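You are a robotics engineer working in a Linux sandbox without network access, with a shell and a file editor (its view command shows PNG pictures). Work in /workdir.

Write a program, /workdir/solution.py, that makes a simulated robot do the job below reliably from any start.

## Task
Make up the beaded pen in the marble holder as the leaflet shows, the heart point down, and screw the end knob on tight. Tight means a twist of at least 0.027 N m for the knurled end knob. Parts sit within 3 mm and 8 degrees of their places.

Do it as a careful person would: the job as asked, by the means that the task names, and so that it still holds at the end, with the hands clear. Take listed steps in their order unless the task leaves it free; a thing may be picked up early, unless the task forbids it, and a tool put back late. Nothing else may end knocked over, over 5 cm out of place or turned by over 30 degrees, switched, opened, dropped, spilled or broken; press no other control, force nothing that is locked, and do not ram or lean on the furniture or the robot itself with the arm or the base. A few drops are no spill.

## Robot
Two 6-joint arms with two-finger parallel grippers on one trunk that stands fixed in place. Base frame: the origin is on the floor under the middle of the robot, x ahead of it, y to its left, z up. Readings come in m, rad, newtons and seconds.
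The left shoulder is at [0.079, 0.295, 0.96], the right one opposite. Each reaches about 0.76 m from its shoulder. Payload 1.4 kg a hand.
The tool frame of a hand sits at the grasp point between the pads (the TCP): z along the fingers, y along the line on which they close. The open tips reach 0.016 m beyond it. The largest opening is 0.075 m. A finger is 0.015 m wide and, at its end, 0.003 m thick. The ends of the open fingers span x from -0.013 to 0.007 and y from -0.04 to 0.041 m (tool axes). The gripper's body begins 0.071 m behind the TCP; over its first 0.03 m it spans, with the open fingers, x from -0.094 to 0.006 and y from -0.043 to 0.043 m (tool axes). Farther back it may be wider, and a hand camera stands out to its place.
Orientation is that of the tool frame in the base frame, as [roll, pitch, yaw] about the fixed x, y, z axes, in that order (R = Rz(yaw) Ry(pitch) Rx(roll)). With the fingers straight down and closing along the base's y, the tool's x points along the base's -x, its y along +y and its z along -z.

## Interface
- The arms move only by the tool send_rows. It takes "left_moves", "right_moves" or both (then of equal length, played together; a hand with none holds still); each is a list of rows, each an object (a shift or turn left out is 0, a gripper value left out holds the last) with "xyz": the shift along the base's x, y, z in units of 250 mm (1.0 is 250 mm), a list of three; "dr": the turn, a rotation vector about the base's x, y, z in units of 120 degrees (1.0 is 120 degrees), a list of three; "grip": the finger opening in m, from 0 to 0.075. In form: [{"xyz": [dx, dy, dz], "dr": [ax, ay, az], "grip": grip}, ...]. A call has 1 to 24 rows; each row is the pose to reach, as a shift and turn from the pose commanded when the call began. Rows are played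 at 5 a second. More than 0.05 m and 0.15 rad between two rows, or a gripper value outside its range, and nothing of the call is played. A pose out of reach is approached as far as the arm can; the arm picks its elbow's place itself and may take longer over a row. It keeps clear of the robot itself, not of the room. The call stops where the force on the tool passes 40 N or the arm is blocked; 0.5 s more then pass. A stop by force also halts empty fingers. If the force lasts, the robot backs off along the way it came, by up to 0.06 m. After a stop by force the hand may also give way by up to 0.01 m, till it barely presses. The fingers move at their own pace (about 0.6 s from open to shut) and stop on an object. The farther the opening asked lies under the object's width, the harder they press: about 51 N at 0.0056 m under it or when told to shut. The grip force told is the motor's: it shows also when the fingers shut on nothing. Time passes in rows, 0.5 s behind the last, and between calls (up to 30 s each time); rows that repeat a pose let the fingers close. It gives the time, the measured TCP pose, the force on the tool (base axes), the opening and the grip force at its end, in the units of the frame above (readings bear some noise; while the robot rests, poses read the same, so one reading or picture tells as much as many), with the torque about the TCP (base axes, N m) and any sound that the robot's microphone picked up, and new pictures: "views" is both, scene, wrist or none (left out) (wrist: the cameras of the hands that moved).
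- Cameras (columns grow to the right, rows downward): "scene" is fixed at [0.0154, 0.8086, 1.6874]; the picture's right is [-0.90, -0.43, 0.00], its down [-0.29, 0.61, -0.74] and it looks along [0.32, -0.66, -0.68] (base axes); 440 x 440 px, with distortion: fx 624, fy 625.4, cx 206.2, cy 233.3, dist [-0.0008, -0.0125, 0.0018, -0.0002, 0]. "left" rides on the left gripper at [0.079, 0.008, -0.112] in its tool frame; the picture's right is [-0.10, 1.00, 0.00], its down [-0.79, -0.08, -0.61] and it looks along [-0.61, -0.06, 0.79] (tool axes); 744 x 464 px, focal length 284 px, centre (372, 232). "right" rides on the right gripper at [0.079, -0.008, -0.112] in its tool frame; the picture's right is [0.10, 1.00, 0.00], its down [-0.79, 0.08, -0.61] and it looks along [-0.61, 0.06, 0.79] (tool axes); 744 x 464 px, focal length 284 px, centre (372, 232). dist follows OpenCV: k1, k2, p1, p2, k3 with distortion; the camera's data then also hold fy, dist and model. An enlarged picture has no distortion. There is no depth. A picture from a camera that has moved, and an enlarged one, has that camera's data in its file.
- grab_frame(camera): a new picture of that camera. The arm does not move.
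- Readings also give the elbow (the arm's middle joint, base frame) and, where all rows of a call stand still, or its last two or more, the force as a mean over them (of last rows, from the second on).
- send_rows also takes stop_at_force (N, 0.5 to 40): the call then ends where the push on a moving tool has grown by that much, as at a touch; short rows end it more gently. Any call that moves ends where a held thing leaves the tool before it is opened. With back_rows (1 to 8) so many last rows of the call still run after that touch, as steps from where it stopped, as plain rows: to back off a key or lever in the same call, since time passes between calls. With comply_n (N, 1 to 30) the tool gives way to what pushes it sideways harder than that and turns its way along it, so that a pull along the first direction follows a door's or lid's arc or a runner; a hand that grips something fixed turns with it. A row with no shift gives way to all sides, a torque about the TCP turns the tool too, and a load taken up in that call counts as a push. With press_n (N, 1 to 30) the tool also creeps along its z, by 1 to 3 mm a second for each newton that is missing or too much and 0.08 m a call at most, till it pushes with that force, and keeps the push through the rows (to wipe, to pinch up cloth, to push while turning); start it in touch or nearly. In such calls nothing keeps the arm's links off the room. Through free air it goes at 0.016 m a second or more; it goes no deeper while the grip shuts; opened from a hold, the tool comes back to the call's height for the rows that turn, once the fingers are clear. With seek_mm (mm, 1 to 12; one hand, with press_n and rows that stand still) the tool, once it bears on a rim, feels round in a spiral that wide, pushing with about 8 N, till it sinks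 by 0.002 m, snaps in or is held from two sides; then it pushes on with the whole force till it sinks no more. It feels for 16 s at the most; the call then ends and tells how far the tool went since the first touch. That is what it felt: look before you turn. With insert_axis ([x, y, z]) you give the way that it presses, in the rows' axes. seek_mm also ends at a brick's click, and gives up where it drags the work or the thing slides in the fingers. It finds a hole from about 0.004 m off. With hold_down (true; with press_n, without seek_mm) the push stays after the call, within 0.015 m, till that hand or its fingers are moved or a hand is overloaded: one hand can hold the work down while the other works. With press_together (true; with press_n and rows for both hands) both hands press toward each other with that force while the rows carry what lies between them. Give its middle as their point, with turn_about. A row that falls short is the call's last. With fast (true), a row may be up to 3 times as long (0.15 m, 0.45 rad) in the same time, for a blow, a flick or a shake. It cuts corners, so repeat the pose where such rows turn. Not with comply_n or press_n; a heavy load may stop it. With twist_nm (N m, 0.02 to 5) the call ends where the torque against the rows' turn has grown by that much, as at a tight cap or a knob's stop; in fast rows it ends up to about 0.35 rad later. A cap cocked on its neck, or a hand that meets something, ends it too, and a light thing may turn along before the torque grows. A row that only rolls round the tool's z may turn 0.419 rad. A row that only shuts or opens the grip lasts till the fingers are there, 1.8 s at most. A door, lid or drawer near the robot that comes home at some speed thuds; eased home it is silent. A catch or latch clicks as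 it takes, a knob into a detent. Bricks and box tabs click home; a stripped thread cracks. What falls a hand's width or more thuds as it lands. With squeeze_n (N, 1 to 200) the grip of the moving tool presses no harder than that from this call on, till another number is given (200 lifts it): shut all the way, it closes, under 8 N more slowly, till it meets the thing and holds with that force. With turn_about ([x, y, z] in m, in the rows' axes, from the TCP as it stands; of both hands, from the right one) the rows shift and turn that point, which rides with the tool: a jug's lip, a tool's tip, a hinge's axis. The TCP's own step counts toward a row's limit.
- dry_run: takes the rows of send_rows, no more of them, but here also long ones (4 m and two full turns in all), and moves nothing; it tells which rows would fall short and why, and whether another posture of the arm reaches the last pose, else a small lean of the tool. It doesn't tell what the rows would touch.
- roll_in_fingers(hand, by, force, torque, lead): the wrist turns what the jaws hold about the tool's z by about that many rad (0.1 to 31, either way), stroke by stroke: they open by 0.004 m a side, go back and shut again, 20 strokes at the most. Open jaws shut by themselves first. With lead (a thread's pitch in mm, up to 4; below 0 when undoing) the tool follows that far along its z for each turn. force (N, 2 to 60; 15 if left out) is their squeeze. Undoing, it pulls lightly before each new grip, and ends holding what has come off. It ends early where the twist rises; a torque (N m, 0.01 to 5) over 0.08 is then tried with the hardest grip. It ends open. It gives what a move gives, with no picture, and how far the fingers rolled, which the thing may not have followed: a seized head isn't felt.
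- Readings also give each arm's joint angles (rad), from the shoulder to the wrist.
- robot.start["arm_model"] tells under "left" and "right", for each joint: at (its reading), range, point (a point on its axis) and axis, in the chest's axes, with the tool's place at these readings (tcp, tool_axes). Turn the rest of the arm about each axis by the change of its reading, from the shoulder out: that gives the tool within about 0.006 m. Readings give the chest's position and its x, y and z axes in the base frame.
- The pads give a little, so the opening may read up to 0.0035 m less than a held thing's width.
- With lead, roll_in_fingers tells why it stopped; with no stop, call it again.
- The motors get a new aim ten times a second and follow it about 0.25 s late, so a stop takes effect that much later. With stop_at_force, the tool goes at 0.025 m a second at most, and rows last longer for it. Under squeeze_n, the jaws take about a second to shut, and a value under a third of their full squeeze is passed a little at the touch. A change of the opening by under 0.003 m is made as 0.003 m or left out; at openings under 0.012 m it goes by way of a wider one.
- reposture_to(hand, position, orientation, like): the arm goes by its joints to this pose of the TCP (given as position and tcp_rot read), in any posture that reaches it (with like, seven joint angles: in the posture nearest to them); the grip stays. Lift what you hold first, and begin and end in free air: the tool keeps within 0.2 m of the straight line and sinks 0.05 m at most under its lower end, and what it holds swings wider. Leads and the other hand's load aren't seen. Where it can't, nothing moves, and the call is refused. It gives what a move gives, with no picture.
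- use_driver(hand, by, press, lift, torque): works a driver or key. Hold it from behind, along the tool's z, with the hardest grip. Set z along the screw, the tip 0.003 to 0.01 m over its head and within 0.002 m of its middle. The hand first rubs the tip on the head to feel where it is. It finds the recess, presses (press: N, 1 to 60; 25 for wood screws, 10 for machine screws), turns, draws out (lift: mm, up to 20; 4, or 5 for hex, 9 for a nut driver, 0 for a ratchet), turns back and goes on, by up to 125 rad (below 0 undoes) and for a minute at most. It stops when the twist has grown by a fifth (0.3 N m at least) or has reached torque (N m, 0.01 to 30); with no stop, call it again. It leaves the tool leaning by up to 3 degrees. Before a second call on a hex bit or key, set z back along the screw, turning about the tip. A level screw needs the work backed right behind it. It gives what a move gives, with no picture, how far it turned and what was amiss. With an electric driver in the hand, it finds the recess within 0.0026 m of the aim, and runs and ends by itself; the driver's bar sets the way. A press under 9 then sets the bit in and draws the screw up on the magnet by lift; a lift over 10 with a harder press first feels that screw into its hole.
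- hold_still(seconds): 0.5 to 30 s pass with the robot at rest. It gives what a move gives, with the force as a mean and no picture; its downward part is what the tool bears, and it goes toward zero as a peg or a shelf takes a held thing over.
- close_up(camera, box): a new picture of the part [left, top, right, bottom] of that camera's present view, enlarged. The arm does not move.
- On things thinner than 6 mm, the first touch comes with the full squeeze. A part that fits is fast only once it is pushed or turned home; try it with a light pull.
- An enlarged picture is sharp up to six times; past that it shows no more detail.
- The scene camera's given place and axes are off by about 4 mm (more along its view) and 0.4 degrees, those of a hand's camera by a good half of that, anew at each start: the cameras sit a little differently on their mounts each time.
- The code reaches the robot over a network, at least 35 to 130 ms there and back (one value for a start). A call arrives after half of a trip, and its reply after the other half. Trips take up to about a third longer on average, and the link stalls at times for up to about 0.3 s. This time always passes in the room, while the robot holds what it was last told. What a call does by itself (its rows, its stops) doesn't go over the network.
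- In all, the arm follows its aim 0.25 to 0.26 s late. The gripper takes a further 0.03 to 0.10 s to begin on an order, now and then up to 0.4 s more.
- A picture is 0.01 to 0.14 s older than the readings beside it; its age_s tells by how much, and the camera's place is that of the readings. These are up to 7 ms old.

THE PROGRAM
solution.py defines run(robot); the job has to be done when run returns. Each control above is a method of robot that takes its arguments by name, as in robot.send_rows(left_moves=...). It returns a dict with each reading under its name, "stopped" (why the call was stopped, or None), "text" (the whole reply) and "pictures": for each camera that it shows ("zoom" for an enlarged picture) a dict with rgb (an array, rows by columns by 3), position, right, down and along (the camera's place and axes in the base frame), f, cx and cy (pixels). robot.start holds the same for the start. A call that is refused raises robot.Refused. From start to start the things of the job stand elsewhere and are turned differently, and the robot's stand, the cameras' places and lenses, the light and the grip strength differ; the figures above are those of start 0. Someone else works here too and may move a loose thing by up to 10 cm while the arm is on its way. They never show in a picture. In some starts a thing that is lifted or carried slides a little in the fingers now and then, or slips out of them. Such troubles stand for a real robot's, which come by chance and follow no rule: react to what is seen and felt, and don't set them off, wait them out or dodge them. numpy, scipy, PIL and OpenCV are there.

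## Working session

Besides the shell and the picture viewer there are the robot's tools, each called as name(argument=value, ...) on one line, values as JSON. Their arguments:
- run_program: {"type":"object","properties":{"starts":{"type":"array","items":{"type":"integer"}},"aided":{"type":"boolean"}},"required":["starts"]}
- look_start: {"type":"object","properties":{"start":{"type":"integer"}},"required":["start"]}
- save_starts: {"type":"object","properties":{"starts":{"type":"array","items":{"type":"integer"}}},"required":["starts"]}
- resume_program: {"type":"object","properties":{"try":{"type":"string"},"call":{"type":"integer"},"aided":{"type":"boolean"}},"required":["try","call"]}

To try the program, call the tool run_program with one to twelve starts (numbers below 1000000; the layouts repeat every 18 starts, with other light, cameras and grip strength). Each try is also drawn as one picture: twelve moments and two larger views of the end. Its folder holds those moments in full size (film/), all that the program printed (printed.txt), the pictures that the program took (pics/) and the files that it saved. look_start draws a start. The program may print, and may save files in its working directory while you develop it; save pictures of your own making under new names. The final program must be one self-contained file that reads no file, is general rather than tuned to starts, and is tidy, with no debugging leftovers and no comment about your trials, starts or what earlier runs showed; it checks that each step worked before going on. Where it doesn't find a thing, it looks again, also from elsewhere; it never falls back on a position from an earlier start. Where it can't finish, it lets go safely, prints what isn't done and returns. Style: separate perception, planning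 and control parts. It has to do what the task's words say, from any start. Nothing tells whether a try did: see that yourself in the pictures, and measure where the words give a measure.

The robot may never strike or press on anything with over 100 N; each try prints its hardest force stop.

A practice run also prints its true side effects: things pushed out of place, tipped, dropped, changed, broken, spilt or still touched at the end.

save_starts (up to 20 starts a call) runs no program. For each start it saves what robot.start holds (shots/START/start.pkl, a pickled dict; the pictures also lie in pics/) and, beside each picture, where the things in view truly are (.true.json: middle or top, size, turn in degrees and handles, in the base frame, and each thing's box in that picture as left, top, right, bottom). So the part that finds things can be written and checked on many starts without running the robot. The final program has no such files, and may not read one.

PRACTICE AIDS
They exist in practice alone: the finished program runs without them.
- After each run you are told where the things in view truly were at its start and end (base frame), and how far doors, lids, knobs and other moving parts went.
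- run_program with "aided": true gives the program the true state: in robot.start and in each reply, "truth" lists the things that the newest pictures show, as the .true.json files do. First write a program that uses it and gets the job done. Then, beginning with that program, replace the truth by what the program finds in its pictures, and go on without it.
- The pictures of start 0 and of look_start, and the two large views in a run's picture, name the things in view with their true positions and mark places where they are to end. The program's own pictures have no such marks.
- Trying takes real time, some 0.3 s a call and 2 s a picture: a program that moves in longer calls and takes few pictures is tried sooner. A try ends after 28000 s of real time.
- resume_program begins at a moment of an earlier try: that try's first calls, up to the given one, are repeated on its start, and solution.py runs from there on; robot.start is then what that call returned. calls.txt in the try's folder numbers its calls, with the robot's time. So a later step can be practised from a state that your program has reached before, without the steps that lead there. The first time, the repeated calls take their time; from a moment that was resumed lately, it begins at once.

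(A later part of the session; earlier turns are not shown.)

run_program(starts=[240,241,242,243,244,245,246,247,248,249,250,251])

```text
start 240: the program ran to its end; ended at 1372 s after 635 calls; force stops 0; side effects: none; picture: runs/051_start240/film.png
truly, at the start (base frame, m): marble pen holder middle [0.503, 0.097, 0.762], turned 177.0 degrees; pen barrel middle [0.503, 0.236, 0.761], turned 70.0 degrees; purple bead middle [0.439, -0.073, 0.757], turned 126.0 degrees; gold spacer middle [0.453, -0.016, 0.754], turned -155.0 degrees; heart bead middle [0.419, 0.327, 0.75], turned -40.0 degrees; gold spacer middle [0.544, -0.021, 0.744], turned 28.0 degrees; green bead middle [0.386, 0.084, 0.747], turned 104.0 degrees; knurled end knob middle [0.414, 0.037, 0.748], turned -47.0 degrees; pen rest middle [0.513, 0.264, 0.75], turned -110.0 degrees; green washi roll middle [0.454, -0.578, 0.767], turned 0.0 degrees; roll rest middle [0.455, -0.55, 0.745], turned -90.0 degrees; pink washi roll middle [0.544, -0.523, 0.767], turned 0.0 degrees; washi dispenser middle [0.487, -0.22, 0.78], turned -90.0 degrees; leaflet middle [0.674, 0.141, 0.883], turned -82.0 degrees; roll rest middle [0.545, -0.55, 0.745], turned -90.0 degrees; bead board middle [0.451, -0.077, 0.748], turned -94.0 degrees
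truly, at the end (base frame, m): marble pen holder middle [0.503, 0.097, 0.762], turned 176.0 degrees; pen barrel middle [0.503, 0.098, 0.827], turned -68.0 degrees; purple bead middle [0.503, 0.097, 0.843], turned 109.0 degrees; gold spacer middle [0.503, 0.098, 0.854], turned -177.0 degrees; heart bead middle [0.503, 0.098, 0.868], turned -34.0 degrees; gold spacer middle [0.503, 0.098, 0.882], turned 34.0 degrees; green bead middle [0.503, 0.098, 0.893], turned 108.0 degrees; knurled end knob middle [0.503, 0.099, 0.91], turned -32.0 degrees; purple washi roll middle [0.454, -0.523, 0.767], turned 0.0 degrees; green washi roll middle [0.454, -0.578, 0.767], turned 0.0 degrees; roll rest middle [0.455, -0.55, 0.745], turned -90.0 degrees; washi dispenser middle [0.487, -0.22, 0.78], turned -90.0 degrees; pen rest middle [0.513, 0.264, 0.75], turned -110.0 degrees; pink washi roll middle [0.544, -0.523, 0.767], turned 0.0 degrees; roll rest middle [0.545, -0.55, 0.745], turned -90.0 degrees; wooden spindle middle [0.499, -0.669, 0.76], turned 0.0 degrees
The pen is made up and its knob is tight.

start 241: the program ran to its end; ended at 1563 s after 736 calls; force stops 0; side effects: none; picture: runs/051_start241/film.png
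truly, at the start (base frame, m): marble pen holder middle [0.546, -0.025, 0.762], turned -69.0 degrees; pen barrel middle [0.537, 0.163, 0.761], turned 125.0 degrees; purple bead middle [0.425, -0.029, 0.747], turned 131.0 degrees; gold spacer middle [0.424, 0.044, 0.744], turned 38.0 degrees; heart bead middle [0.366, -0.129, 0.75], turned 56.0 degrees; gold spacer middle [0.48, 0.062, 0.744], turned 120.0 degrees; green bead middle [0.568, -0.18, 0.747], turned 85.0 degrees; knurled end knob middle [0.515, -0.156, 0.747], turned -78.0 degrees; bead board middle [0.457, -0.169, 0.748], turned -80.0 degrees; washi dispenser middle [0.487, -0.32, 0.78], turned -90.0 degrees; pen rest middle [0.521, 0.187, 0.75], turned -55.0 degrees; leaflet middle [0.694, -0.002, 0.883], turned -89.0 degrees
truly, at the end (base frame, m): marble pen holder middle [0.546, -0.025, 0.762], turned -70.0 degrees; pen barrel middle [0.546, -0.025, 0.827], turned -76.0 degrees; purple bead middle [0.546, -0.025, 0.843], turned 126.0 degrees; gold spacer middle [0.546, -0.024, 0.882], turned -7.0 degrees; heart bead middle [0.546, -0.025, 0.868], turned 16.0 degrees; gold spacer middle [0.546, -0.025, 0.854], turned 110.0 degrees; green bead middle [0.546, -0.025, 0.893], turned 77.0 degrees; knurled end knob middle [0.546, -0.025, 0.91], turned -68.0 degrees; washi dispenser middle [0.487, -0.32, 0.78], turned -90.0 degrees; purple washi roll middle [0.454, -0.623, 0.767], turned 0.0 degrees; bead board middle [0.455, -0.17, 0.748], turned -80.0 degrees; roll rest middle [0.455, -0.65, 0.745], turned -90.0 degrees; green washi roll middle [0.454, -0.678, 0.767], turned 0.0 degrees; pen rest middle [0.521, 0.187, 0.75], turned -55.0 degrees
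Setback: the right arm did not get through: out of reach
The pen is made up and its knob is tight.

start 242: the program ran to its end; ended at 1390 s after 662 calls; force stops 0; side effects: none; picture: runs/051_start242/film.png
truly, at the start (base frame, m): marble pen holder middle [0.521, 0.175, 0.762], turned 93.0 degrees; pen barrel middle [0.519, 0.352, 0.761], turned 94.0 degrees; purple bead middle [0.397, -0.06, 0.747], turned 52.0 degrees; gold spacer middle [0.405, -0.01, 0.744], turned 88.0 degrees; heart bead middle [0.398, 0.244, 0.75], turned -94.0 degrees; gold spacer middle [0.507, 0.082, 0.754], turned -28.0 degrees; green bead middle [0.407, 0.065, 0.747], turned 42.0 degrees; knurled end knob middle [0.402, 0.137, 0.748], turned -38.0 degrees; purple washi roll middle [0.454, -0.423, 0.767], turned 0.0 degrees; green washi roll middle [0.454, -0.478, 0.767], turned 0.0 degrees; roll rest middle [0.455, -0.45, 0.745], turned -90.0 degrees; pink washi roll middle [0.544, -0.423, 0.767], turned 0.0 degrees; wooden spindle middle [0.499, -0.569, 0.76], turned 0.0 degrees; roll rest middle [0.545, -0.45, 0.745], turned -90.0 degrees; spindle rest middle [0.5, -0.575, 0.745], turned -90.0 degrees; pen rest middle [0.517, 0.381, 0.75], turned -86.0 degrees
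truly, at the end (base frame, m): marble pen holder middle [0.521, 0.175, 0.762], turned 93.0 degrees; pen barrel middle [0.521, 0.175, 0.827], turned -34.0 degrees; purple bead middle [0.522, 0.174, 0.843], turned 83.0 degrees; gold spacer middle [0.522, 0.175, 0.882], turned 113.0 degrees; heart bead middle [0.521, 0.175, 0.868], turned -20.0 degrees; gold spacer middle [0.521, 0.175, 0.854], turned -20.0 degrees; green bead middle [0.521, 0.175, 0.893], turned 56.0 degrees; knurled end knob middle [0.521, 0.175, 0.91], turned -15.0 degrees; purple washi roll middle [0.454, -0.423, 0.767], turned 0.0 degrees; green washi roll middle [0.454, -0.478, 0.767], turned 0.0 degrees; roll rest middle [0.455, -0.45, 0.745], turned -90.0 degrees; pen rest middle [0.518, 0.381, 0.75], turned -86.0 degrees; pink washi roll middle [0.544, -0.423, 0.767], turned 0.0 degrees; wooden spindle middle [0.499, -0.569, 0.76], turned 0.0 degrees; roll rest middle [0.545, -0.45, 0.745], turned -90.0 degrees; spindle rest middle [0.5, -0.575, 0.745], turned -90.0 degrees
The pen is made up and its knob is tight.

start 243: the program ran to its end; ended at 1466 s after 710 calls; force stops 0; side effects: none; picture: runs/051_start243/film.png
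truly, at the start (base frame, m): marble pen holder middle [0.509, 0.066, 0.762], turned 141.0 degrees; pen barrel middle [0.339, 0.14, 0.761], turned 133.0 degrees; purple bead middle [0.573, 0.068, 0.747], turned -142.0 degrees; gold spacer middle [0.378, 0.031, 0.744], turned -130.0 degrees; heart bead middle [0.492, -0.085, 0.75], turned 64.0 degrees; gold spacer middle [0.389, 0.19, 0.744], turned -96.0 degrees; green bead middle [0.446, -0.004, 0.747], turned 1.0 degrees; knurled end knob middle [0.657, -0.009, 0.748], turned 171.0 degrees; pen rest middle [0.32, 0.161, 0.75], turned -47.0 degrees; leaflet middle [0.625, 0.23, 0.883], turned -45.0 degrees; bead board middle [0.598, -0.053, 0.748], turned -45.0 degrees
truly, at the end (base frame, m): marble pen holder middle [0.508, 0.066, 0.762], turned 140.0 degrees; pen barrel middle [0.508, 0.066, 0.827], turned -46.0 degrees; purple bead middle [0.508, 0.067, 0.843], turned -166.0 degrees; gold spacer middle [0.508, 0.066, 0.882], turned -133.0 degrees; heart bead middle [0.508, 0.066, 0.868], turned 25.0 degrees; gold spacer middle [0.508, 0.066, 0.854], turned -120.0 degrees; green bead middle [0.508, 0.066, 0.893], turned 4.0 degrees; knurled end knob middle [0.508, 0.066, 0.91], turned 171.0 degrees; pen rest middle [0.32, 0.161, 0.75], turned -47.0 degrees; leaflet middle [0.625, 0.23, 0.883], turned -45.0 degrees
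The pen is made up and its knob is tight.

start 244: the program ran to its end; ended at 1504 s after 689 calls; force stops 0; side effects: none; picture: runs/051_start244/film.png
truly, at the start (base frame, m): marble pen holder middle [0.32, 0.158, 0.762], turned -162.0 degrees; pen barrel middle [0.431, 0.23, 0.761], turned 113.0 degrees; purple bead middle [0.551, -0.088, 0.747], turned -9.0 degrees; gold spacer middle [0.337, -0.189, 0.744], turned 173.0 degrees; heart bead middle [0.529, -0.021, 0.75], turned -63.0 degrees; gold spacer middle [0.518, 0.125, 0.744], turned 61.0 degrees; green bead middle [0.429, 0.098, 0.747], turned 115.0 degrees; knurled end knob middle [0.517, -0.214, 0.748], turned 79.0 degrees; pen rest middle [0.419, 0.257, 0.75], turned -67.0 degrees; bead board middle [0.435, -0.11, 0.748], turned -90.0 degrees; washi dispenser middle [0.437, -0.27, 0.78], turned -90.0 degrees; leaflet middle [0.654, 0.04, 0.883], turned -90.0 degrees
truly, at the end (base frame, m): marble pen holder middle [0.32, 0.158, 0.762], turned -162.0 degrees; pen barrel middle [0.32, 0.158, 0.827], turned -108.0 degrees; purple bead middle [0.321, 0.158, 0.843], turned 23.0 degrees; gold spacer middle [0.321, 0.158, 0.854], turned -167.0 degrees; heart bead middle [0.321, 0.158, 0.868], turned -36.0 degrees; gold spacer middle [0.321, 0.158, 0.882], turned 31.0 degrees; green bead middle [0.321, 0.158, 0.893], turned 123.0 degrees; knurled end knob middle [0.32, 0.158, 0.91], turned 63.0 degrees; purple washi roll middle [0.404, -0.573, 0.767], turned 0.0 degrees; washi dispenser middle [0.437, -0.27, 0.78], turned -90.0 degrees; pen rest middle [0.419, 0.257, 0.75], turned -67.0 degrees; roll rest middle [0.405, -0.6, 0.745], turned -90.0 degrees; green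 washi roll middle [0.404, -0.628, 0.767], turned 0.0 degrees; pink washi roll middle [0.494, -0.573, 0.767], turned 0.0 degrees; roll rest middle [0.495, -0.6, 0.745], turned -90.0 degrees; bead board middle [0.435, -0.11, 0.748], turned -90.0 degrees
The pen is made up and its knob is tight.

start 245: the program ran to its end; ended at 2153 s after 903 calls; force stops 0; side effects: bp spacer0 on the floor; picture: runs/051_start245/film.png
truly, at the start (base frame, m): marble pen holder middle [0.543, -0.018, 0.762], turned 121.0 degrees; pen barrel middle [0.509, 0.14, 0.761], turned 61.0 degrees; purple bead middle [0.46, -0.103, 0.757], turned -21.0 degrees; gold spacer middle [0.439, 0.144, 0.744], turned 14.0 degrees; heart bead middle [0.413, 0.035, 0.75], turned -108.0 degrees; gold spacer middle [0.51, -0.185, 0.754], turned -74.0 degrees; green bead middle [0.402, 0.122, 0.747], turned -85.0 degrees; knurled end knob middle [0.401, -0.142, 0.748], turned -70.0 degrees; bead board middle [0.485, -0.16, 0.748], turned -90.0 degrees; pen rest middle [0.523, 0.166, 0.75], turned -119.0 degrees; washi dispenser middle [0.487, -0.32, 0.78], turned -90.0 degrees; leaflet middle [0.702, 0.001, 0.883], turned -91.0 degrees
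truly, at the end (base frame, m): marble pen holder middle [0.543, -0.018, 0.762], turned 121.0 degrees; pen barrel middle [0.543, -0.017, 0.827], turned -59.0 degrees; purple bead middle [0.543, -0.016, 0.843], turned 17.0 degrees; heart bead middle [0.543, -0.015, 0.869], turned -29.0 degrees; gold spacer middle [0.543, -0.016, 0.854], turned -104.0 degrees; green bead middle [0.402, 0.122, 0.747], turned -85.0 degrees; knurled end knob middle [0.401, -0.142, 0.748], turned -70.0 degrees; washi dispenser middle [0.487, -0.32, 0.78], turned -90.0 degrees; purple washi roll middle [0.454, -0.623, 0.767], turned 0.0 degrees; roll rest middle [0.455, -0.65, 0.745], turned -90.0 degrees; bead board middle [0.485, -0.16, 0.748], turned -90.0 degrees; green washi roll middle [0.454, -0.678, 0.767], turned 0.0 degrees; pink washi roll middle [0.544, -0.623, 0.767], turned 0.0 degrees
Setback: the heart bead is not where it lay
Setback: the gold spacer does not show between the fingers
Setback: the gold spacer has slipped out of the fingers
Setback: the gold spacer is not to be seen
Setback: the gold spacer is not to be seen
Setback: the gold spacer is not to be seen
Setback: the gold spacer is not to be seen
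Setback: the gold spacer is not to be seen
Setback: the gold spacer is not to be seen
Setback: the gold spacer is not to be seen
Setback: the gold spacer is not to be seen
Setback: the gold spacer is not to be seen
Setback: the gold spacer is not to be seen
Setback: the gold spacer is not to be seen
Not done: the gold spacer is not in place; the green bead is not in place; the end knob is not in place; the knob is not tight

start 246: the program ran to its end; ended at 1440 s after 673 calls; force stops 0; side effects: none; picture: runs/051_start246/film.png
truly, at the start (base frame, m): marble pen holder middle [0.448, 0.194, 0.762], turned 103.0 degrees; pen barrel middle [0.565, 0.227, 0.761], turned 118.0 degrees; purple bead middle [0.631, 0.074, 0.747], turned 87.0 degrees; gold spacer middle [0.58, 0.054, 0.744], turned -99.0 degrees; heart bead middle [0.541, 0.029, 0.75], turned 155.0 degrees; gold spacer middle [0.452, -0.057, 0.744], turned -113.0 degrees; green bead middle [0.494, 0.037, 0.747], turned 72.0 degrees; knurled end knob middle [0.535, 0.103, 0.748], turned 32.0 degrees; pen rest middle [0.552, 0.252, 0.75], turned -62.0 degrees; bead board middle [0.535, -0.11, 0.748], turned -90.0 degrees; washi dispenser middle [0.537, -0.27, 0.78], turned -90.0 degrees
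truly, at the end (base frame, m): marble pen holder middle [0.448, 0.194, 0.762], turned 103.0 degrees; pen barrel middle [0.448, 0.194, 0.827], turned -82.0 degrees; purple bead middle [0.447, 0.194, 0.843], turned 76.0 degrees; gold spacer middle [0.447, 0.194, 0.854], turned -140.0 degrees; heart bead middle [0.447, 0.194, 0.868], turned 147.0 degrees; gold spacer middle [0.447, 0.194, 0.882], turned -100.0 degrees; green bead middle [0.447, 0.194, 0.893], turned 68.0 degrees; knurled end knob middle [0.447, 0.194, 0.91], turned 36.0 degrees; purple washi roll middle [0.504, -0.573, 0.767], turned 0.0 degrees; washi dispenser middle [0.537, -0.27, 0.78], turned -90.0 degrees; green washi roll middle [0.504, -0.628, 0.767], turned 0.0 degrees; roll rest middle [0.505, -0.6, 0.745], turned -90.0 degrees; pen rest middle [0.552, 0.252, 0.75], turned -62.0 degrees
The pen is made up and its knob is tight.

start 247: the program ran to its end; ended at 1556 s after 711 calls; force stops 0; side effects: none; picture: runs/051_start247/film.png
truly, at the start (base frame, m): marble pen holder middle [0.512, 0.149, 0.762], turned -93.0 degrees; pen barrel middle [0.374, 0.141, 0.761], turned 89.0 degrees; purple bead middle [0.483, 0.047, 0.747], turned -9.0 degrees; gold spacer middle [0.421, 0.18, 0.744], turned 112.0 degrees; heart bead middle [0.467, -0.049, 0.75], turned -77.0 degrees; gold spacer middle [0.478, 0.001, 0.744], turned 142.0 degrees; green bead middle [0.37, -0.064, 0.747], turned 51.0 degrees; knurled end knob middle [0.35, 0.031, 0.748], turned -6.0 degrees; bead board middle [0.435, -0.16, 0.748], turned -90.0 degrees; pen rest middle [0.375, 0.17, 0.75], turned -91.0 degrees; washi dispenser middle [0.437, -0.32, 0.78], turned -90.0 degrees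; leaflet middle [0.654, -0.01, 0.883], turned -90.0 degrees
truly, at the end (base frame, m): marble pen holder middle [0.512, 0.149, 0.762], turned -93.0 degrees; pen barrel middle [0.512, 0.149, 0.827], turned -40.0 degrees; purple bead middle [0.512, 0.148, 0.843], turned -10.0 degrees; gold spacer middle [0.513, 0.148, 0.854], turned 99.0 degrees; heart bead middle [0.513, 0.148, 0.868], turned -33.0 degrees; gold spacer middle [0.513, 0.148, 0.882], turned 125.0 degrees; green bead middle [0.513, 0.148, 0.893], turned 81.0 degrees; knurled end knob middle [0.513, 0.149, 0.91], turned 26.0 degrees; washi dispenser middle [0.437, -0.32, 0.78], turned -90.0 degrees; purple washi roll middle [0.404, -0.623, 0.767], turned 0.0 degrees; pen rest middle [0.375, 0.17, 0.75], turned -91.0 degrees; roll rest middle [0.405, -0.65, 0.745], turned -90.0 degrees; green washi roll middle [0.404, -0.678, 0.767], turned 0.0 degrees; bead board middle [0.435, -0.16, 0.748], turned -90.0 degrees; pink washi roll middle [0.494, -0.623, 0.767], turned 0.0 degrees; leaflet middle [0.653, -0.45, 0.883], turned -90.0 degrees
Setback: the green bead is not where it lay
The pen is made up and its knob is tight.

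start 248: the program ran to its end; ended at 1494 s after 682 calls; force stops 0; side effects: none; picture: runs/051_start248/film.png
truly, at the start (base frame, m): marble pen holder middle [0.418, 0.195, 0.762], turned 114.0 degrees; pen barrel middle [0.512, 0.34, 0.761], turned 88.0 degrees; purple bead middle [0.556, -0.022, 0.747], turned -31.0 degrees; gold spacer middle [0.445, 0.318, 0.744], turned 98.0 degrees; heart bead middle [0.538, 0.218, 0.75], turned -3.0 degrees; gold spacer middle [0.539, 0.173, 0.744], turned -80.0 degrees; green bead middle [0.499, 0.206, 0.747], turned -156.0 degrees; knurled end knob middle [0.383, -0.074, 0.748], turned 58.0 degrees; pen rest middle [0.514, 0.369, 0.75], turned -92.0 degrees; washi dispenser middle [0.487, -0.12, 0.78], turned -90.0 degrees; bead board middle [0.496, 0.03, 0.748], turned -103.0 degrees; leaflet middle [0.668, 0.223, 0.883], turned -96.0 degrees
truly, at the end (base frame, m): marble pen holder middle [0.418, 0.195, 0.762], turned 113.0 degrees; pen barrel middle [0.418, 0.195, 0.827], turned -73.0 degrees; purple bead middle [0.417, 0.195, 0.843], turned -52.0 degrees; gold spacer middle [0.418, 0.195, 0.854], turned 85.0 degrees; heart bead middle [0.417, 0.195, 0.868], turned -39.0 degrees; gold spacer middle [0.418, 0.195, 0.882], turned -94.0 degrees; green bead middle [0.417, 0.195, 0.893], turned -179.0 degrees; knurled end knob middle [0.418, 0.195, 0.91], turned 95.0 degrees; purple washi roll middle [0.454, -0.423, 0.767], turned 0.0 degrees; green washi roll middle [0.454, -0.478, 0.767], turned 0.0 degrees; roll rest middle [0.455, -0.45, 0.745], turned -90.0 degrees; pen rest middle [0.514, 0.369, 0.75], turned -92.0 degrees; pink washi roll middle [0.544, -0.423, 0.767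], turned 0.0 degrees; wooden spindle middle [0.499, -0.569, 0.76], turned 0.0 degrees; roll rest middle [0.545, -0.45, 0.745], turned -90.0 degrees; spindle rest middle [0.5, -0.575, 0.745], turned -90.0 degrees
The pen is made up and its knob is tight.

start 249: the program ran to its end; ended at 1543 s after 697 calls; force stops 0; side effects: none; picture: runs/051_start249/film.png
truly, at the start (base frame, m): marble pen holder middle [0.567, 0.21, 0.762], turned -169.0 degrees; pen barrel middle [0.444, 0.171, 0.761], turned 84.0 degrees; purple bead middle [0.512, 0.04, 0.747], turned 115.0 degrees; gold spacer middle [0.542, 0.094, 0.744], turned -59.0 degrees; heart bead middle [0.505, 0.089, 0.75], turned -43.0 degrees; gold spacer middle [0.414, 0.02, 0.744], turned -153.0 degrees; green bead middle [0.389, -0.239, 0.747], turned 32.0 degrees; knurled end knob middle [0.372, -0.136, 0.748], turned 126.0 degrees; pen rest middle [0.447, 0.2, 0.75], turned -96.0 degrees; bead board middle [0.485, -0.11, 0.748], turned -90.0 degrees; washi dispenser middle [0.487, -0.27, 0.78], turned -90.0 degrees
truly, at the end (base frame, m): marble pen holder middle [0.514, 0.173, 0.762], turned -172.0 degrees; pen barrel middle [0.514, 0.173, 0.827], turned 2.0 degrees; purple bead middle [0.513, 0.172, 0.843], turned 133.0 degrees; gold spacer middle [0.514, 0.173, 0.854], turned -92.0 degrees; heart bead middle [0.513, 0.173, 0.868], turned -118.0 degrees; gold spacer middle [0.513, 0.172, 0.882], turned -141.0 degrees; green bead middle [0.513, 0.173, 0.893], turned 65.0 degrees; knurled end knob middle [0.514, 0.173, 0.91], turned -178.0 degrees; purple washi roll middle [0.454, -0.573, 0.767], turned 0.0 degrees; washi dispenser middle [0.487, -0.27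, 0.78], turned -90.0 degrees; pen rest middle [0.447, 0.2, 0.75], turned -96.0 degrees; roll rest middle [0.455, -0.6, 0.745], turned -90.0 degrees; green washi roll middle [0.454, -0.628, 0.767], turned 0.0 degrees; pink washi roll middle [0.544, -0.573, 0.767], turned 0.0 degrees; roll rest middle [0.545, -0.6, 0.745], turned -90.0 degrees
Setback: the right camera has no view of the work: the holder's socket does not show
The pen is made up and its knob is tight.

start 250: the program ran to its end; ended at 1380 s after 641 calls; force stops 0; side effects: none; picture: runs/051_start250/film.png
truly, at the start (base frame, m): marble pen holder middle [0.544, 0.094, 0.762], turned 91.0 degrees; pen barrel middle [0.441, 0.283, 0.761], turned 117.0 degrees; purple bead middle [0.468, 0.049, 0.747], turned -52.0 degrees; gold spacer middle [0.404, 0.147, 0.744], turned -67.0 degrees; heart bead middle [0.571, -0.091, 0.75], turned 40.0 degrees; gold spacer middle [0.563, 0.163, 0.744], turned 150.0 degrees; green bead middle [0.401, -0.095, 0.747], turned 157.0 degrees; knurled end knob middle [0.593, 0.028, 0.748], turned 98.0 degrees; washi dispenser middle [0.487, -0.22, 0.78], turned -90.0 degrees; bead board middle [0.485, -0.06, 0.748], turned -90.0 degrees; pen rest middle [0.428, 0.309, 0.75], turned -63.0 degrees; leaflet middle [0.698, 0.102, 0.883], turned -89.0 degrees
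truly, at the end (base frame, m): marble pen holder middle [0.544, 0.094, 0.762], turned 90.0 degrees; pen barrel middle [0.544, 0.094, 0.827], turned -96.0 degrees; purple bead middle [0.544, 0.094, 0.843], turned -56.0 degrees; gold spacer middle [0.544, 0.094, 0.882], turned -65.0 degrees; heart bead middle [0.544, 0.094, 0.868], turned 64.0 degrees; gold spacer middle [0.544, 0.093, 0.854], turned 168.0 degrees; green bead middle [0.544, 0.094, 0.893], turned 173.0 degrees; knurled end knob middle [0.544, 0.094, 0.91], turned 71.0 degrees; pen rest middle [0.428, 0.309, 0.75], turned -63.0 degrees; purple washi roll middle [0.454, -0.523, 0.767], turned 0.0 degrees; green washi roll middle [0.454, -0.578, 0.767], turned 0.0 degrees; roll rest middle [0.455, -0.55, 0.745], turned -90.0 degrees; washi dispenser middle [0.487, -0.22, 0.78], turned -90.0 degrees; pink washi roll middle [0.544, -0.523, 0.767], turned 0.0 degrees; roll rest middle [0.545, -0.55, 0.745], turned -90.0 degrees; wooden spindle middle [0.499, -0.669, 0.76], turned 0.0 degrees
The pen is made up and its knob is tight.

start 251: the program ran to its end; ended at 1486 s after 692 calls; force stops 0; side effects: none; picture: runs/051_start251/film.png
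truly, at the start (base frame, m): marble pen holder middle [0.303, 0.189, 0.762], turned -5.0 degrees; pen barrel middle [0.394, 0.198, 0.761], turned 79.0 degrees; purple bead middle [0.471, 0.081, 0.747], turned -162.0 degrees; gold spacer middle [0.383, -0.009, 0.744], turned 177.0 degrees; heart bead middle [0.296, 0.1, 0.75], turned 163.0 degrees; gold spacer middle [0.474, 0.043, 0.744], turned 79.0 degrees; green bead middle [0.369, 0.036, 0.747], turned -107.0 degrees; knurled end knob middle [0.312, -0.04, 0.748], turned -97.0 degrees; pen rest middle [0.4, 0.226, 0.75], turned -101.0 degrees; washi dispenser middle [0.387, -0.27, 0.78], turned -90.0 degrees; purple washi roll middle [0.354, -0.573, 0.767], turned 0.0 degrees; pink washi roll middle [0.444, -0.573, 0.767], turned 0.0 degrees; roll rest middle [0.355, -0.6, 0.745], turned -90.0 degrees; green washi roll middle [0.354, -0.628, 0.767], turned 0.0 degrees; leaflet middle [0.603, -0.4, 0.883], turned -90.0 degrees; roll rest middle [0.445, -0.6, 0.745], turned -90.0 degrees
truly, at the end (base frame, m): marble pen holder middle [0.303, 0.189, 0.762], turned -6.0 degrees; pen barrel middle [0.303, 0.189, 0.827], turned 48.0 degrees; purple bead middle [0.303, 0.189, 0.843], turned 177.0 degrees; gold spacer middle [0.303, 0.188, 0.882], turned -172.0 degrees; heart bead middle [0.303, 0.188, 0.868], turned 137.0 degrees; gold spacer middle [0.303, 0.188, 0.854], turned 75.0 degrees; green bead middle [0.303, 0.189, 0.893], turned -107.0 degrees; knurled end knob middle [0.303, 0.189, 0.91], turned -74.0 degrees; purple washi roll middle [0.354, -0.573, 0.767], turned 0.0 degrees; washi dispenser middle [0.387, -0.27, 0.78], turned -90.0 degrees; roll rest middle [0.355, -0.6, 0.745], turned -90.0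 degrees; green washi roll middle [0.354, -0.628, 0.767], turned 0.0 degrees; pen rest middle [0.4, 0.226, 0.75], turned -101.0 degrees; pink washi roll middle [0.444, -0.573, 0.767], turned 0.0 degrees; leaflet middle [0.603, -0.4, 0.883], turned -90.0 degrees; roll rest middle [0.445, -0.6, 0.745], turned -90.0 degrees
The pen is made up and its knob is tight.
```

```bash
cd /workdir/runs/051_start245 && cat printed.txt | head -5; ls pics | grep png | wc -l; ls pics | grep png | awk -F_ '{print $1"_"$2}' | sed 's/.png//' | tr '\n' ' ' | cut -c1-3000; sed -n 1,3p calls.txt
```

```text
Setback: the heart bead is not where it lay
Setback: the gold spacer does not show between the fingers
Setback: the gold spacer has slipped out of the fingers
Setback: the gold spacer is not to be seen
Setback: the gold spacer is not to be seen
362
000_left 000_right 000_scene 005_left 006_zoom 009_left 010_zoom 014_left 015_zoom 018_left 019_zoom 021_left 022_zoom 025_left 027_left 030_left 035_right 036_zoom 039_right 040_zoom 044_right 045_zoom 048_right 049_zoom 051_right 052_zoom 055_right 057_right 060_right 067_zoom 069_zoom 074_zoom 077_zoom 087_zoom 105_zoom 106_zoom 109_zoom 110_zoom 112_zoom 113_zoom 116_zoom 117_zoom 120_zoom 121_zoom 127_zoom 131_zoom 140_zoom 157_zoom 158_zoom 159_zoom 160_zoom 163_zoom 164_zoom 165_zoom 166_zoom 169_zoom 170_zoom 171_zoom 172_zoom 174_zoom 175_zoom 176_zoom 177_zoom 179_zoom 180_zoom 181_zoom 182_zoom 184_zoom 185_zoom 186_zoom 187_zoom 192_zoom 193_zoom 199_zoom 203_zoom 210_zoom 221_zoom 222_zoom 223_zoom 224_zoom 227_zoom 228_zoom 229_zoom 230_zoom 233_zoom 234_zoom 235_zoom 236_zoom 238_zoom 239_zoom 240_zoom 241_zoom 245_zoom 246_zoom 252_zoom 254_zoom 262_zoom 269_left 271_left 274_left 276_left 278_left 280_left 283_left 288_right 290_right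 292_right 294_right 297_right 299_right 304_zoom 308_zoom 311_zoom 313_zoom 322_zoom 336_zoom 337_zoom 338_zoom 339_zoom 342_zoom 343_zoom 344_zoom 345_zoom 347_zoom 348_zoom 349_zoom 350_zoom 352_zoom 353_zoom 354_zoom 355_zoom 360_zoom 361_zoom 366_zoom 368_zoom 371_zoom 373_zoom 383_zoom 396_zoom 397_zoom 398_zoom 399_zoom 402_zoom 403_zoom 404_zoom 405_zoom 407_zoom 408_zoom 409_zoom 410_zoom 418_left 420_left 423_left 425_left 427_left 429_left 431_left 433_left 438_right 443_left 445_left 448_left 450_left 452_left 454_left 456_left 462_right 464_right 467_right 469_right 471_right 473_right 475_right 481_zoom 484_zoom 486_zoom 488_zoom 491_left 493_left 496_left 498_left 500_left 503_left 505_left 509_right 511_right 514_right 516_right 518_right 520_right 522_right 524_right 530_zoom 533_zoom 535_zoom 537_zoom 540_left 542_left 545_left 547_left 550_left 552_left 554_left 558_right 560_right 563_right 565_right 567_right 569_right 571_right 573_right 579_zoom 583_zoom 586_zoom 589_zoom 592_left 594_left 597_left 599_left 602_left 604_left 606_left 608_left 612_right 614_right 616_right 618_right 620_right 622_right 626_zoom 630_zoom 633_zoom 635_zoom 639_left 641_left 644_left 646_left 648_left 650_left 652_left 656_right 658_right 662_right 664_right 666_right 668_right 670_right 674_zoom 677_zoom 679_zoom 681_zoom 685_left 687_left 690_left 693_left 695_left 697_left 699_left 703_right 705_right 708_right 710_right 712_right 714_right 716_right 721_zoom 724_zoom 728_zoom 730_zoom 733_left 735_left 738_left 740_left 742_left 744_left 746_left 748_left 752_right 754_right 756_right 758_right 760_right 763_right 767_zoom 770_zoom 773_zoom 775_zoom 778_left 780_left 783_left 785_left 787_left 789_left 791_left 795_right 798_right 801_right 803_right 805_right 807_right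 809_right 811_right 816_zoom 819_zoom 821_zoom 823_zoom 826_left 828_left 831_left 833_left 836_left 838_left 840_left 842_left 846_right 848_right 850_right 852_right 854_right 856_right 860_zoom 863_zoom 866_zoom 868_zoom 872_
1 4.5 s send_rows
2 8.9 s send_rows
3 11.4 s send_rows
```

```bash
cd /workdir && cat > dev/pp.py <<'E'
import sys,glob,cv2,numpy as np,os
d=glob.glob('/workdir/runs/%03d_start%s'%tuple(int(x) if i==0 else x for i,x in enumerate(sys.argv[1].split('.'))))[0]
S=float(os.environ.get('S',0.55));C=int(os.environ.get('C',4));ims=[]
for n in sys.argv[2:]:
    f=glob.glob(d+'/pics/%03d_*.png'%int(n))[0]
    im=cv2.resize(cv2.imread(f),None,fx=S,fy=S,interpolation=cv2.INTER_AREA)[::-1,::-1].copy()
    cv2.putText(im,n,(4,14),0,0.5,(0,255,255));ims.append(im)
while len(ims)%C: ims.append(0*ims[0])
cv2.imwrite('/workdir/a.png',np.vstack([np.hstack(ims[i:i+C]) for i in range(0,len(ims),C)]))
E
python3 dev/pp.py 51.245 371 373 383 396 397 398 399 402 403 404 405 407 408 409 410 418; sed -n 383,445p runs/051_start245/calls.txt | awk '{printf "%s:%s:%s ",$1,$2,substr($4,1,4)}'
```

```text
383:844.9:grab 384:849.4:send 385:849.5:grab 386:853.6:send 387:853.8:grab 388:859.3:send 389:860.5:send 390:863.6:send 391:863.7:grab 392:865.4:send 393:867.1:send 394:870.3:send 395:873.4:send 396:873.6:grab 397:878.1:send 398:878.3:grab 399:883.8:send 400:884.6:send 401:884.8:grab 402:889.6:send 403:889.8:grab 404:894.0:send 405:894.2:grab 406:897.8:send 407:898.1:grab 408:902.2:send 409:902.3:grab 410:907.8:send 411:909.4:send 412:911.3:send 413:913.8:send 414:913.9:grab 415:918.4:send 416:918.5:grab 417:924.0:send 418:924.8:send 419:925.0:grab 420:929.8:send 421:930.0:grab 422:934.3:send 423:934.4:grab 424:938.1:send 425:938.2:grab 426:942.3:send 427:942.4:grab 428:947.9:send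 429:949.3:send 430:960.9:send 431:962.0:send 432:962.1:clos 433:965.6:send 434:970.0:send 435:970.1:clos 436:976.0:send 437:976.2:clos 438:980.0:send 439:980.1:clos 440:986.8:send 441:989.3:send 442:989.5:grab 443:994.0:send 444:994.1:grab 445:999.6:send 
```

View /workdir/a.png

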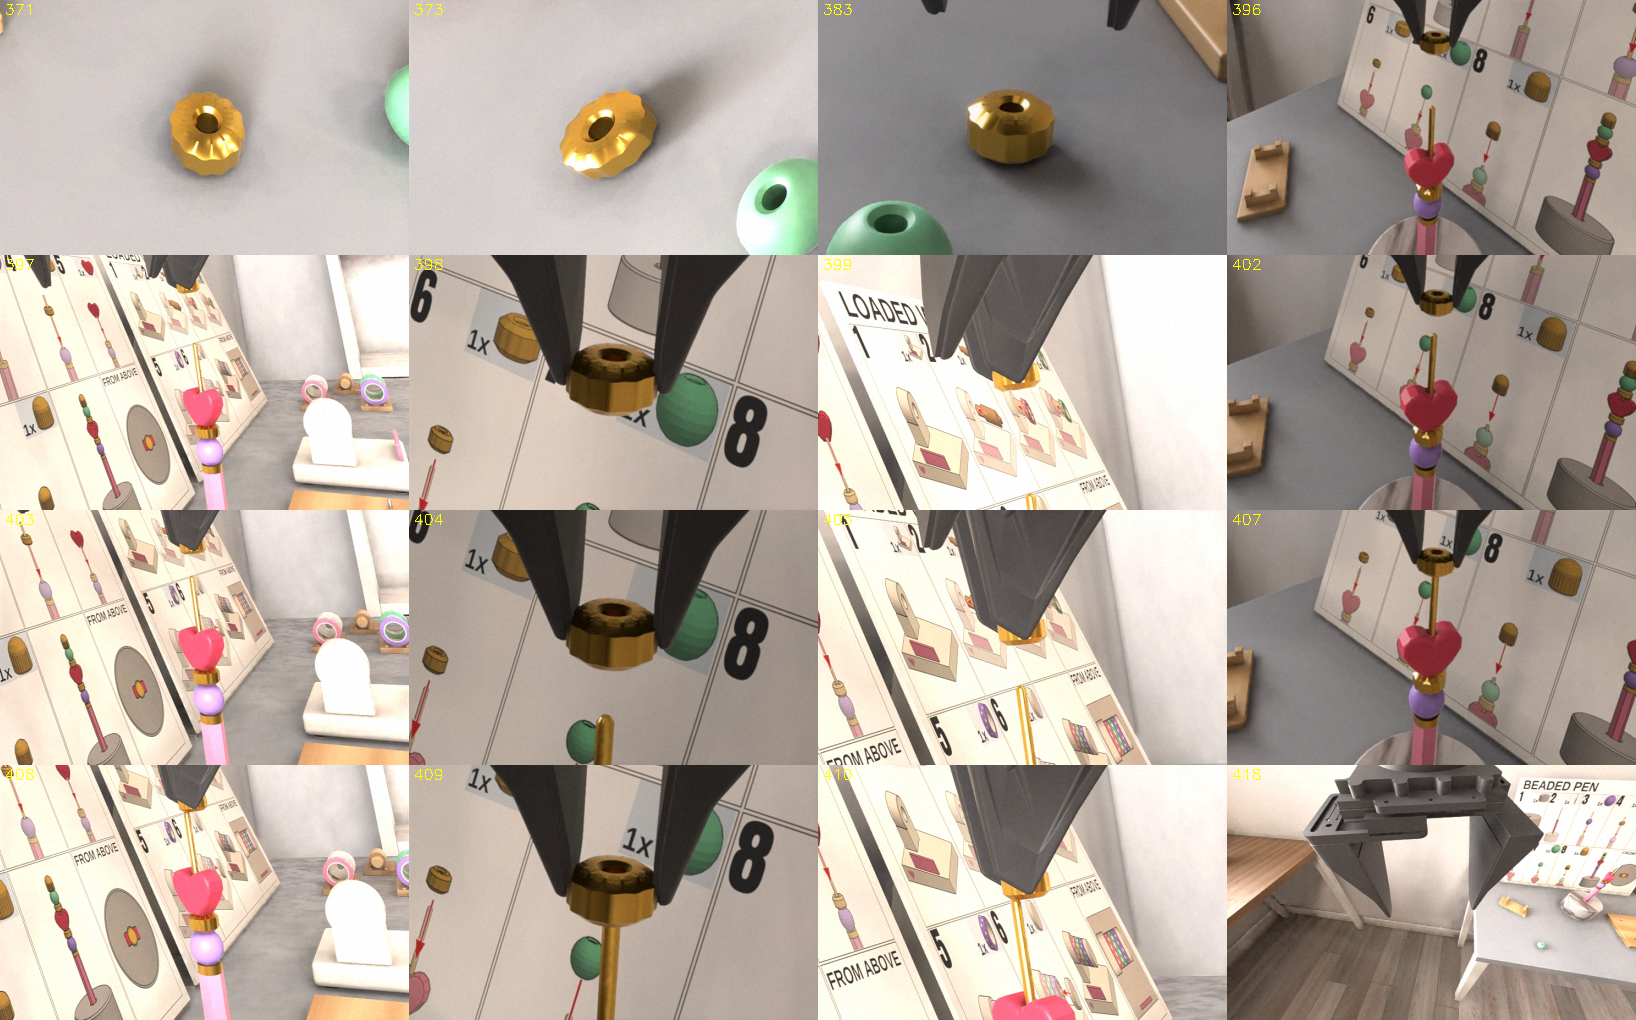

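```bash
cd /workdir && S=0.6 C=3 python3 dev/pp.py 51.245 425 431 433 438 443 462; grep -c . runs/051_start245/calls.txt; ls runs/051_start245 runs/051_start245/film
```

```text
903
runs/051_start245:
calls.txt
film
film.png
pics
printed.txt
solution.py

runs/051_start245/film:
00_0s.png
01_62s.png
02_128s.png
03_216s.png
04_340s.png
05_529s.png
06_733s.png
07_1014s.png
08_1253s.png
09_1554s.png
10_1822s.png
11_2153s.png
```

View /workdir/a.png

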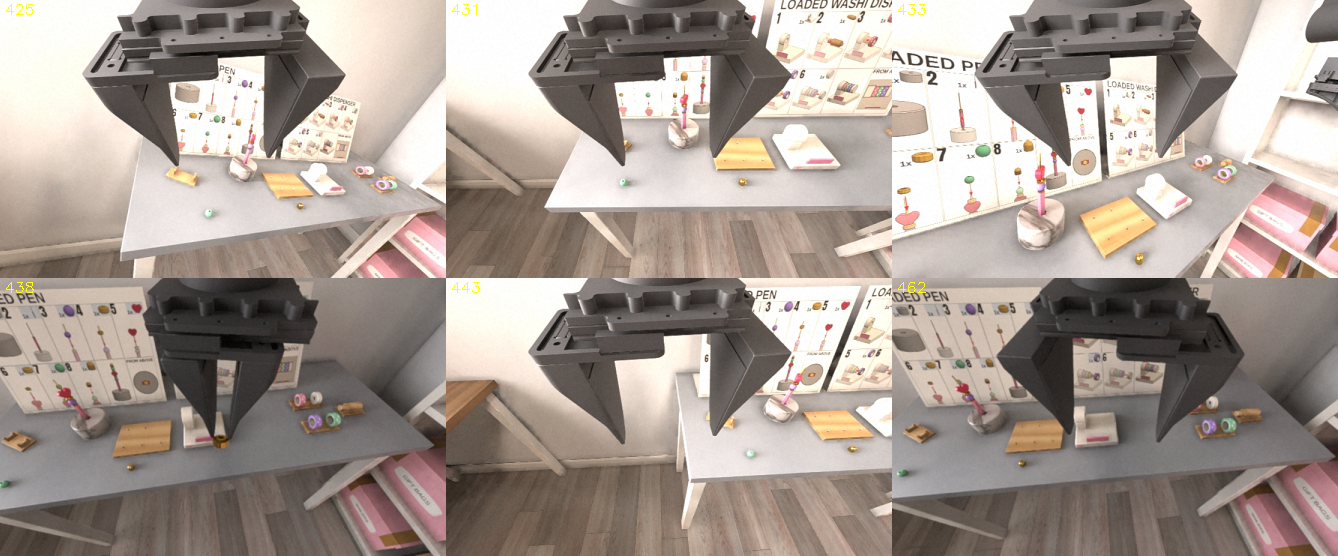

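```bash
cd /workdir && for f in $(grep -l "slipped" runs/0[3-5]*/log.txt); do echo "== $f"; grep -v "^\[[0-9]*\]  \+\(pen\|socket\|load\|landing\|relocate\|watcher\)" $f | grep -B4 "slipped" | cut -c1-90 | tr '\n' '|' ; echo; done; echo; grep -h "Setback" runs/0[45]*/printed.txt | sed 's/left\|right/X/; s/gold spacer\|purple bead\|green bead\|heart bead\|end knob/PART/' | cut -c1-110 | sort | uniq -c | sort -rn; ls -d runs/0[45]* | wc -l
```

```text
     33 Setback: the PART is not where it lay
     26 Setback: the PART is not to be seen
     16 Setback: there is no way to take the PART
     12 Setback: there is no room to set the pen barrel down
      8 Setback: the pen is not where it stood
      7 Setback: the X arm finds no way to its work
      4 Setback: the holder's socket does not show
      4 Setback: the PART has slipped out of the fingers
      4 Setback: the PART does not show between the fingers
      3 Setback: the pen barrel cannot be held in a useful way
      3 Setback: the barrel does not go into the socket
      3 Setback: the X arm did not get through: out of reach
      2 Setback: the pen barrel does not show between the fingers
      2 Setback: the fingers have not got the PART properly
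      2 Setback: the X camera has no view of the work: the pen barrel does not show between the fingers
      2 Setback: the X arm finds no way back
      2 Setback: the X arm did not get through: stopped in row 8 (left hand): the force on the tool passed its limit a
      2 Setback: the X arm did not get through: stopped in row 3 (left hand): the held thing left the tool; the comman
      1 Setback: the pen barrel is not where it lay
      1 Setback: the pen barrel is not to be seen
      1 Setback: the knob does not show over the beads
      1 Setback: the holder is not where it stood
      1 Setback: the X camera has no view of the work: the holder's socket does not show
      1 Setback: the X camera has no view of the work: the holder is not where it stood
      1 Setback: the X arm did not get through: stopped in row 7 (left hand): the force on the tool passed its limit a
      1 Setback: the X arm did not get through: stopped in row 6 (left hand): the held thing left the tool; the comman
      1 Setback: the X arm did not get through: stopped in row 4 (left hand): the force on the tool passed its limit a
      1 Setback: the X arm did not get through: stopped in row 3 (left hand): the force on the tool passed its limit a
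      1 Setback: the X arm did not get through: stopped in row 2 (right hand): the held thing left the tool; the comma
      1 Setback: the X arm did not get through: stopped in row 1 (left hand): the held thing left the tool; the comman
      1 Setback: the PART sticks on the rod
      1 Setback: the PART does not go onto the rod
      1 Setback: the PART cannot be lined up
      1 Setback: it does not show whether the knob holds
111
```

```bash
cd /workdir && grep -l "slipped" runs/*/printed.txt; for f in $(grep -l "has slipped" runs/0[45]*/printed.txt); do echo == $f; head -4 $f | cut -c1-100; done; grep -l "does not show between" runs/0[45]*/printed.txt | tr '\n' ' '; cat dev/res.sh dev/wrapper.py; grep -n "def fit_outline" -A95 src/30_fit.py
```

```text
runs/026_start3/printed.txt
runs/029_start2/printed.txt
runs/046_start109/printed.txt
runs/046_start115/printed.txt
runs/049_start203/printed.txt
runs/051_start245/printed.txt
== runs/046_start109/printed.txt
Setback: the gold spacer has slipped out of the fingers
The pen is made up and its knob is tight.
== runs/046_start115/printed.txt
Setback: the purple bead is not where it lay
Setback: the green bead has slipped out of the fingers
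Setback: the green bead is not to be seen
Setback: the green bead is not to be seen
== runs/049_start203/printed.txt
Setback: the gold spacer has slipped out of the fingers
The pen is made up and its knob is tight.
== runs/051_start245/printed.txt
Setback: the heart bead is not where it lay
Setback: the gold spacer does not show between the fingers
Setback: the gold spacer has slipped out of the fingers
Setback: the gold spacer is not to be seen
runs/046_start110/printed.txt runs/047_start110/printed.txt runs/047_start112/printed.txt runs/048_start128/printed.txt runs/049_start208/printed.txt runs/051_start245/printed.txt #!/bin/bash
cat > /workdir/solution.py <<F
import sys
sys.path.insert(0,'/workdir/dev')
import devrun
def run(robot):
    devrun.go(robot,resume='/workdir/runs/$1/cp$2.pkl',setbacks=${3:-4})
F
import sys
sys.path.insert(0,'/workdir/dev')
import devrun
def run(robot):
    devrun.go(robot,setbacks=8)
168:def fit_outline(pieces, views, p, R, prior, reach=0.006, slack=0.001, anchor=None):
169-    """Move a guessed pose till the part's outline lies on its colour edges in all the pictures.
170-
171-    prior is the guess's information matrix. Each camera may be out of place by about slack, and by more along its
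172-    line of sight to the anchor. Blur and shading may make the part look a little fatter or leaner in each picture.
173-    """
174-    guess_p, guess_R, swell = p, R, 0.0002
175-    flaws = np.array([(*best_displacement(view, pieces, p, R, reach), 0.0) for view in views])
176-    for view, spread in zip(views, np.broadcast_to(slack, len(views))):
177-        camera = (information(np.eye(3), spread) if anchor is None
178-                  else information(frame_around(anchor - view.place), [spread, spread, 0.004]))
179-        prior = block_diag(prior, camera, swell ** -2)
180-    for search in (0.002, 0.002, 0.0016, 0.0012, 0.001, 0.0008, 0.0008):
181-        normal, pull = prior.copy(), -prior @ np.r_[p - guess_p, rotvec(R @ guess_R.T), flaws.ravel()]
182-        agreeing, seen = np.zeros(len(views)), np.zeros(len(views))
183-        for k, view in enumerate(views):
184-            scale, moved = view.f / max(view.depth(p), 0.05), view.displaced(flaws[k, :3])
185-            for colour, points, _, normals in outline(view, pieces, p, R):
186-                pixels = moved.project(points) + flaws[k, 3] * scale * normals
187-                misses, falls = find_steps(view, likeness(view, colour), pixels, normals,
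188-                                           max(search * scale, 2.5), max(0.0008 * scale, 1.5))
189-                local = (points - moved.place) @ view.axes
190-                along = np.column_stack([normals, -np.sum(normals * local[:, :2], 1) / local[:, 2]])
191-                along = along @ view.axes.T * view.f / local[:, 2:]
192-                slopes = np.zeros((len(points), len(pull)))
193-                slopes[:, :6] = np.hstack([along, np.cross(points - p, along)])
194-                slopes[:, 6 + 4 * k:9 + 4 * k], slopes[:, 9 + 4 * k] = -along, scale
195-                tolerance = max(0.3 * search * scale, 1.0)
196-                weights = np.clip((falls - 0.15) / 0.4, 0, 1) / (1 + (misses / tolerance) ** 2) ** 2
197-                weights /= 5 * max(0.00015 * scale, 0.8) ** 2
198-                normal += (slopes.T * weights) @ slopes
199-                pull += slopes.T @ (weights * misses)
200-                agreeing[k] += np.sum((falls > 0.25) & (np.abs(misses) < max(0.0005 * scale, 1.3)))
201-                seen[k] += len(points)
202-        change = np.linalg.solve(normal, pull)
203-        p, R, flaws = p + change[:3], rot(change[3:6]) @ R, flaws + change[6:].reshape(-1, 4)
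204-        flaws[:, 3] = np.clip(flaws[:, 3], -2 * swell, 2 * swell)
205-    supports = agreeing / np.maximum(seen, 12)
206-    support = float(np.average(supports, weights=np.minimum(seen, 30) + 1e-6))
207-    return Fit(p, R, support, list(supports), [view.displaced(flaw[:3]) for view, flaw in zip(views, flaws)])
```

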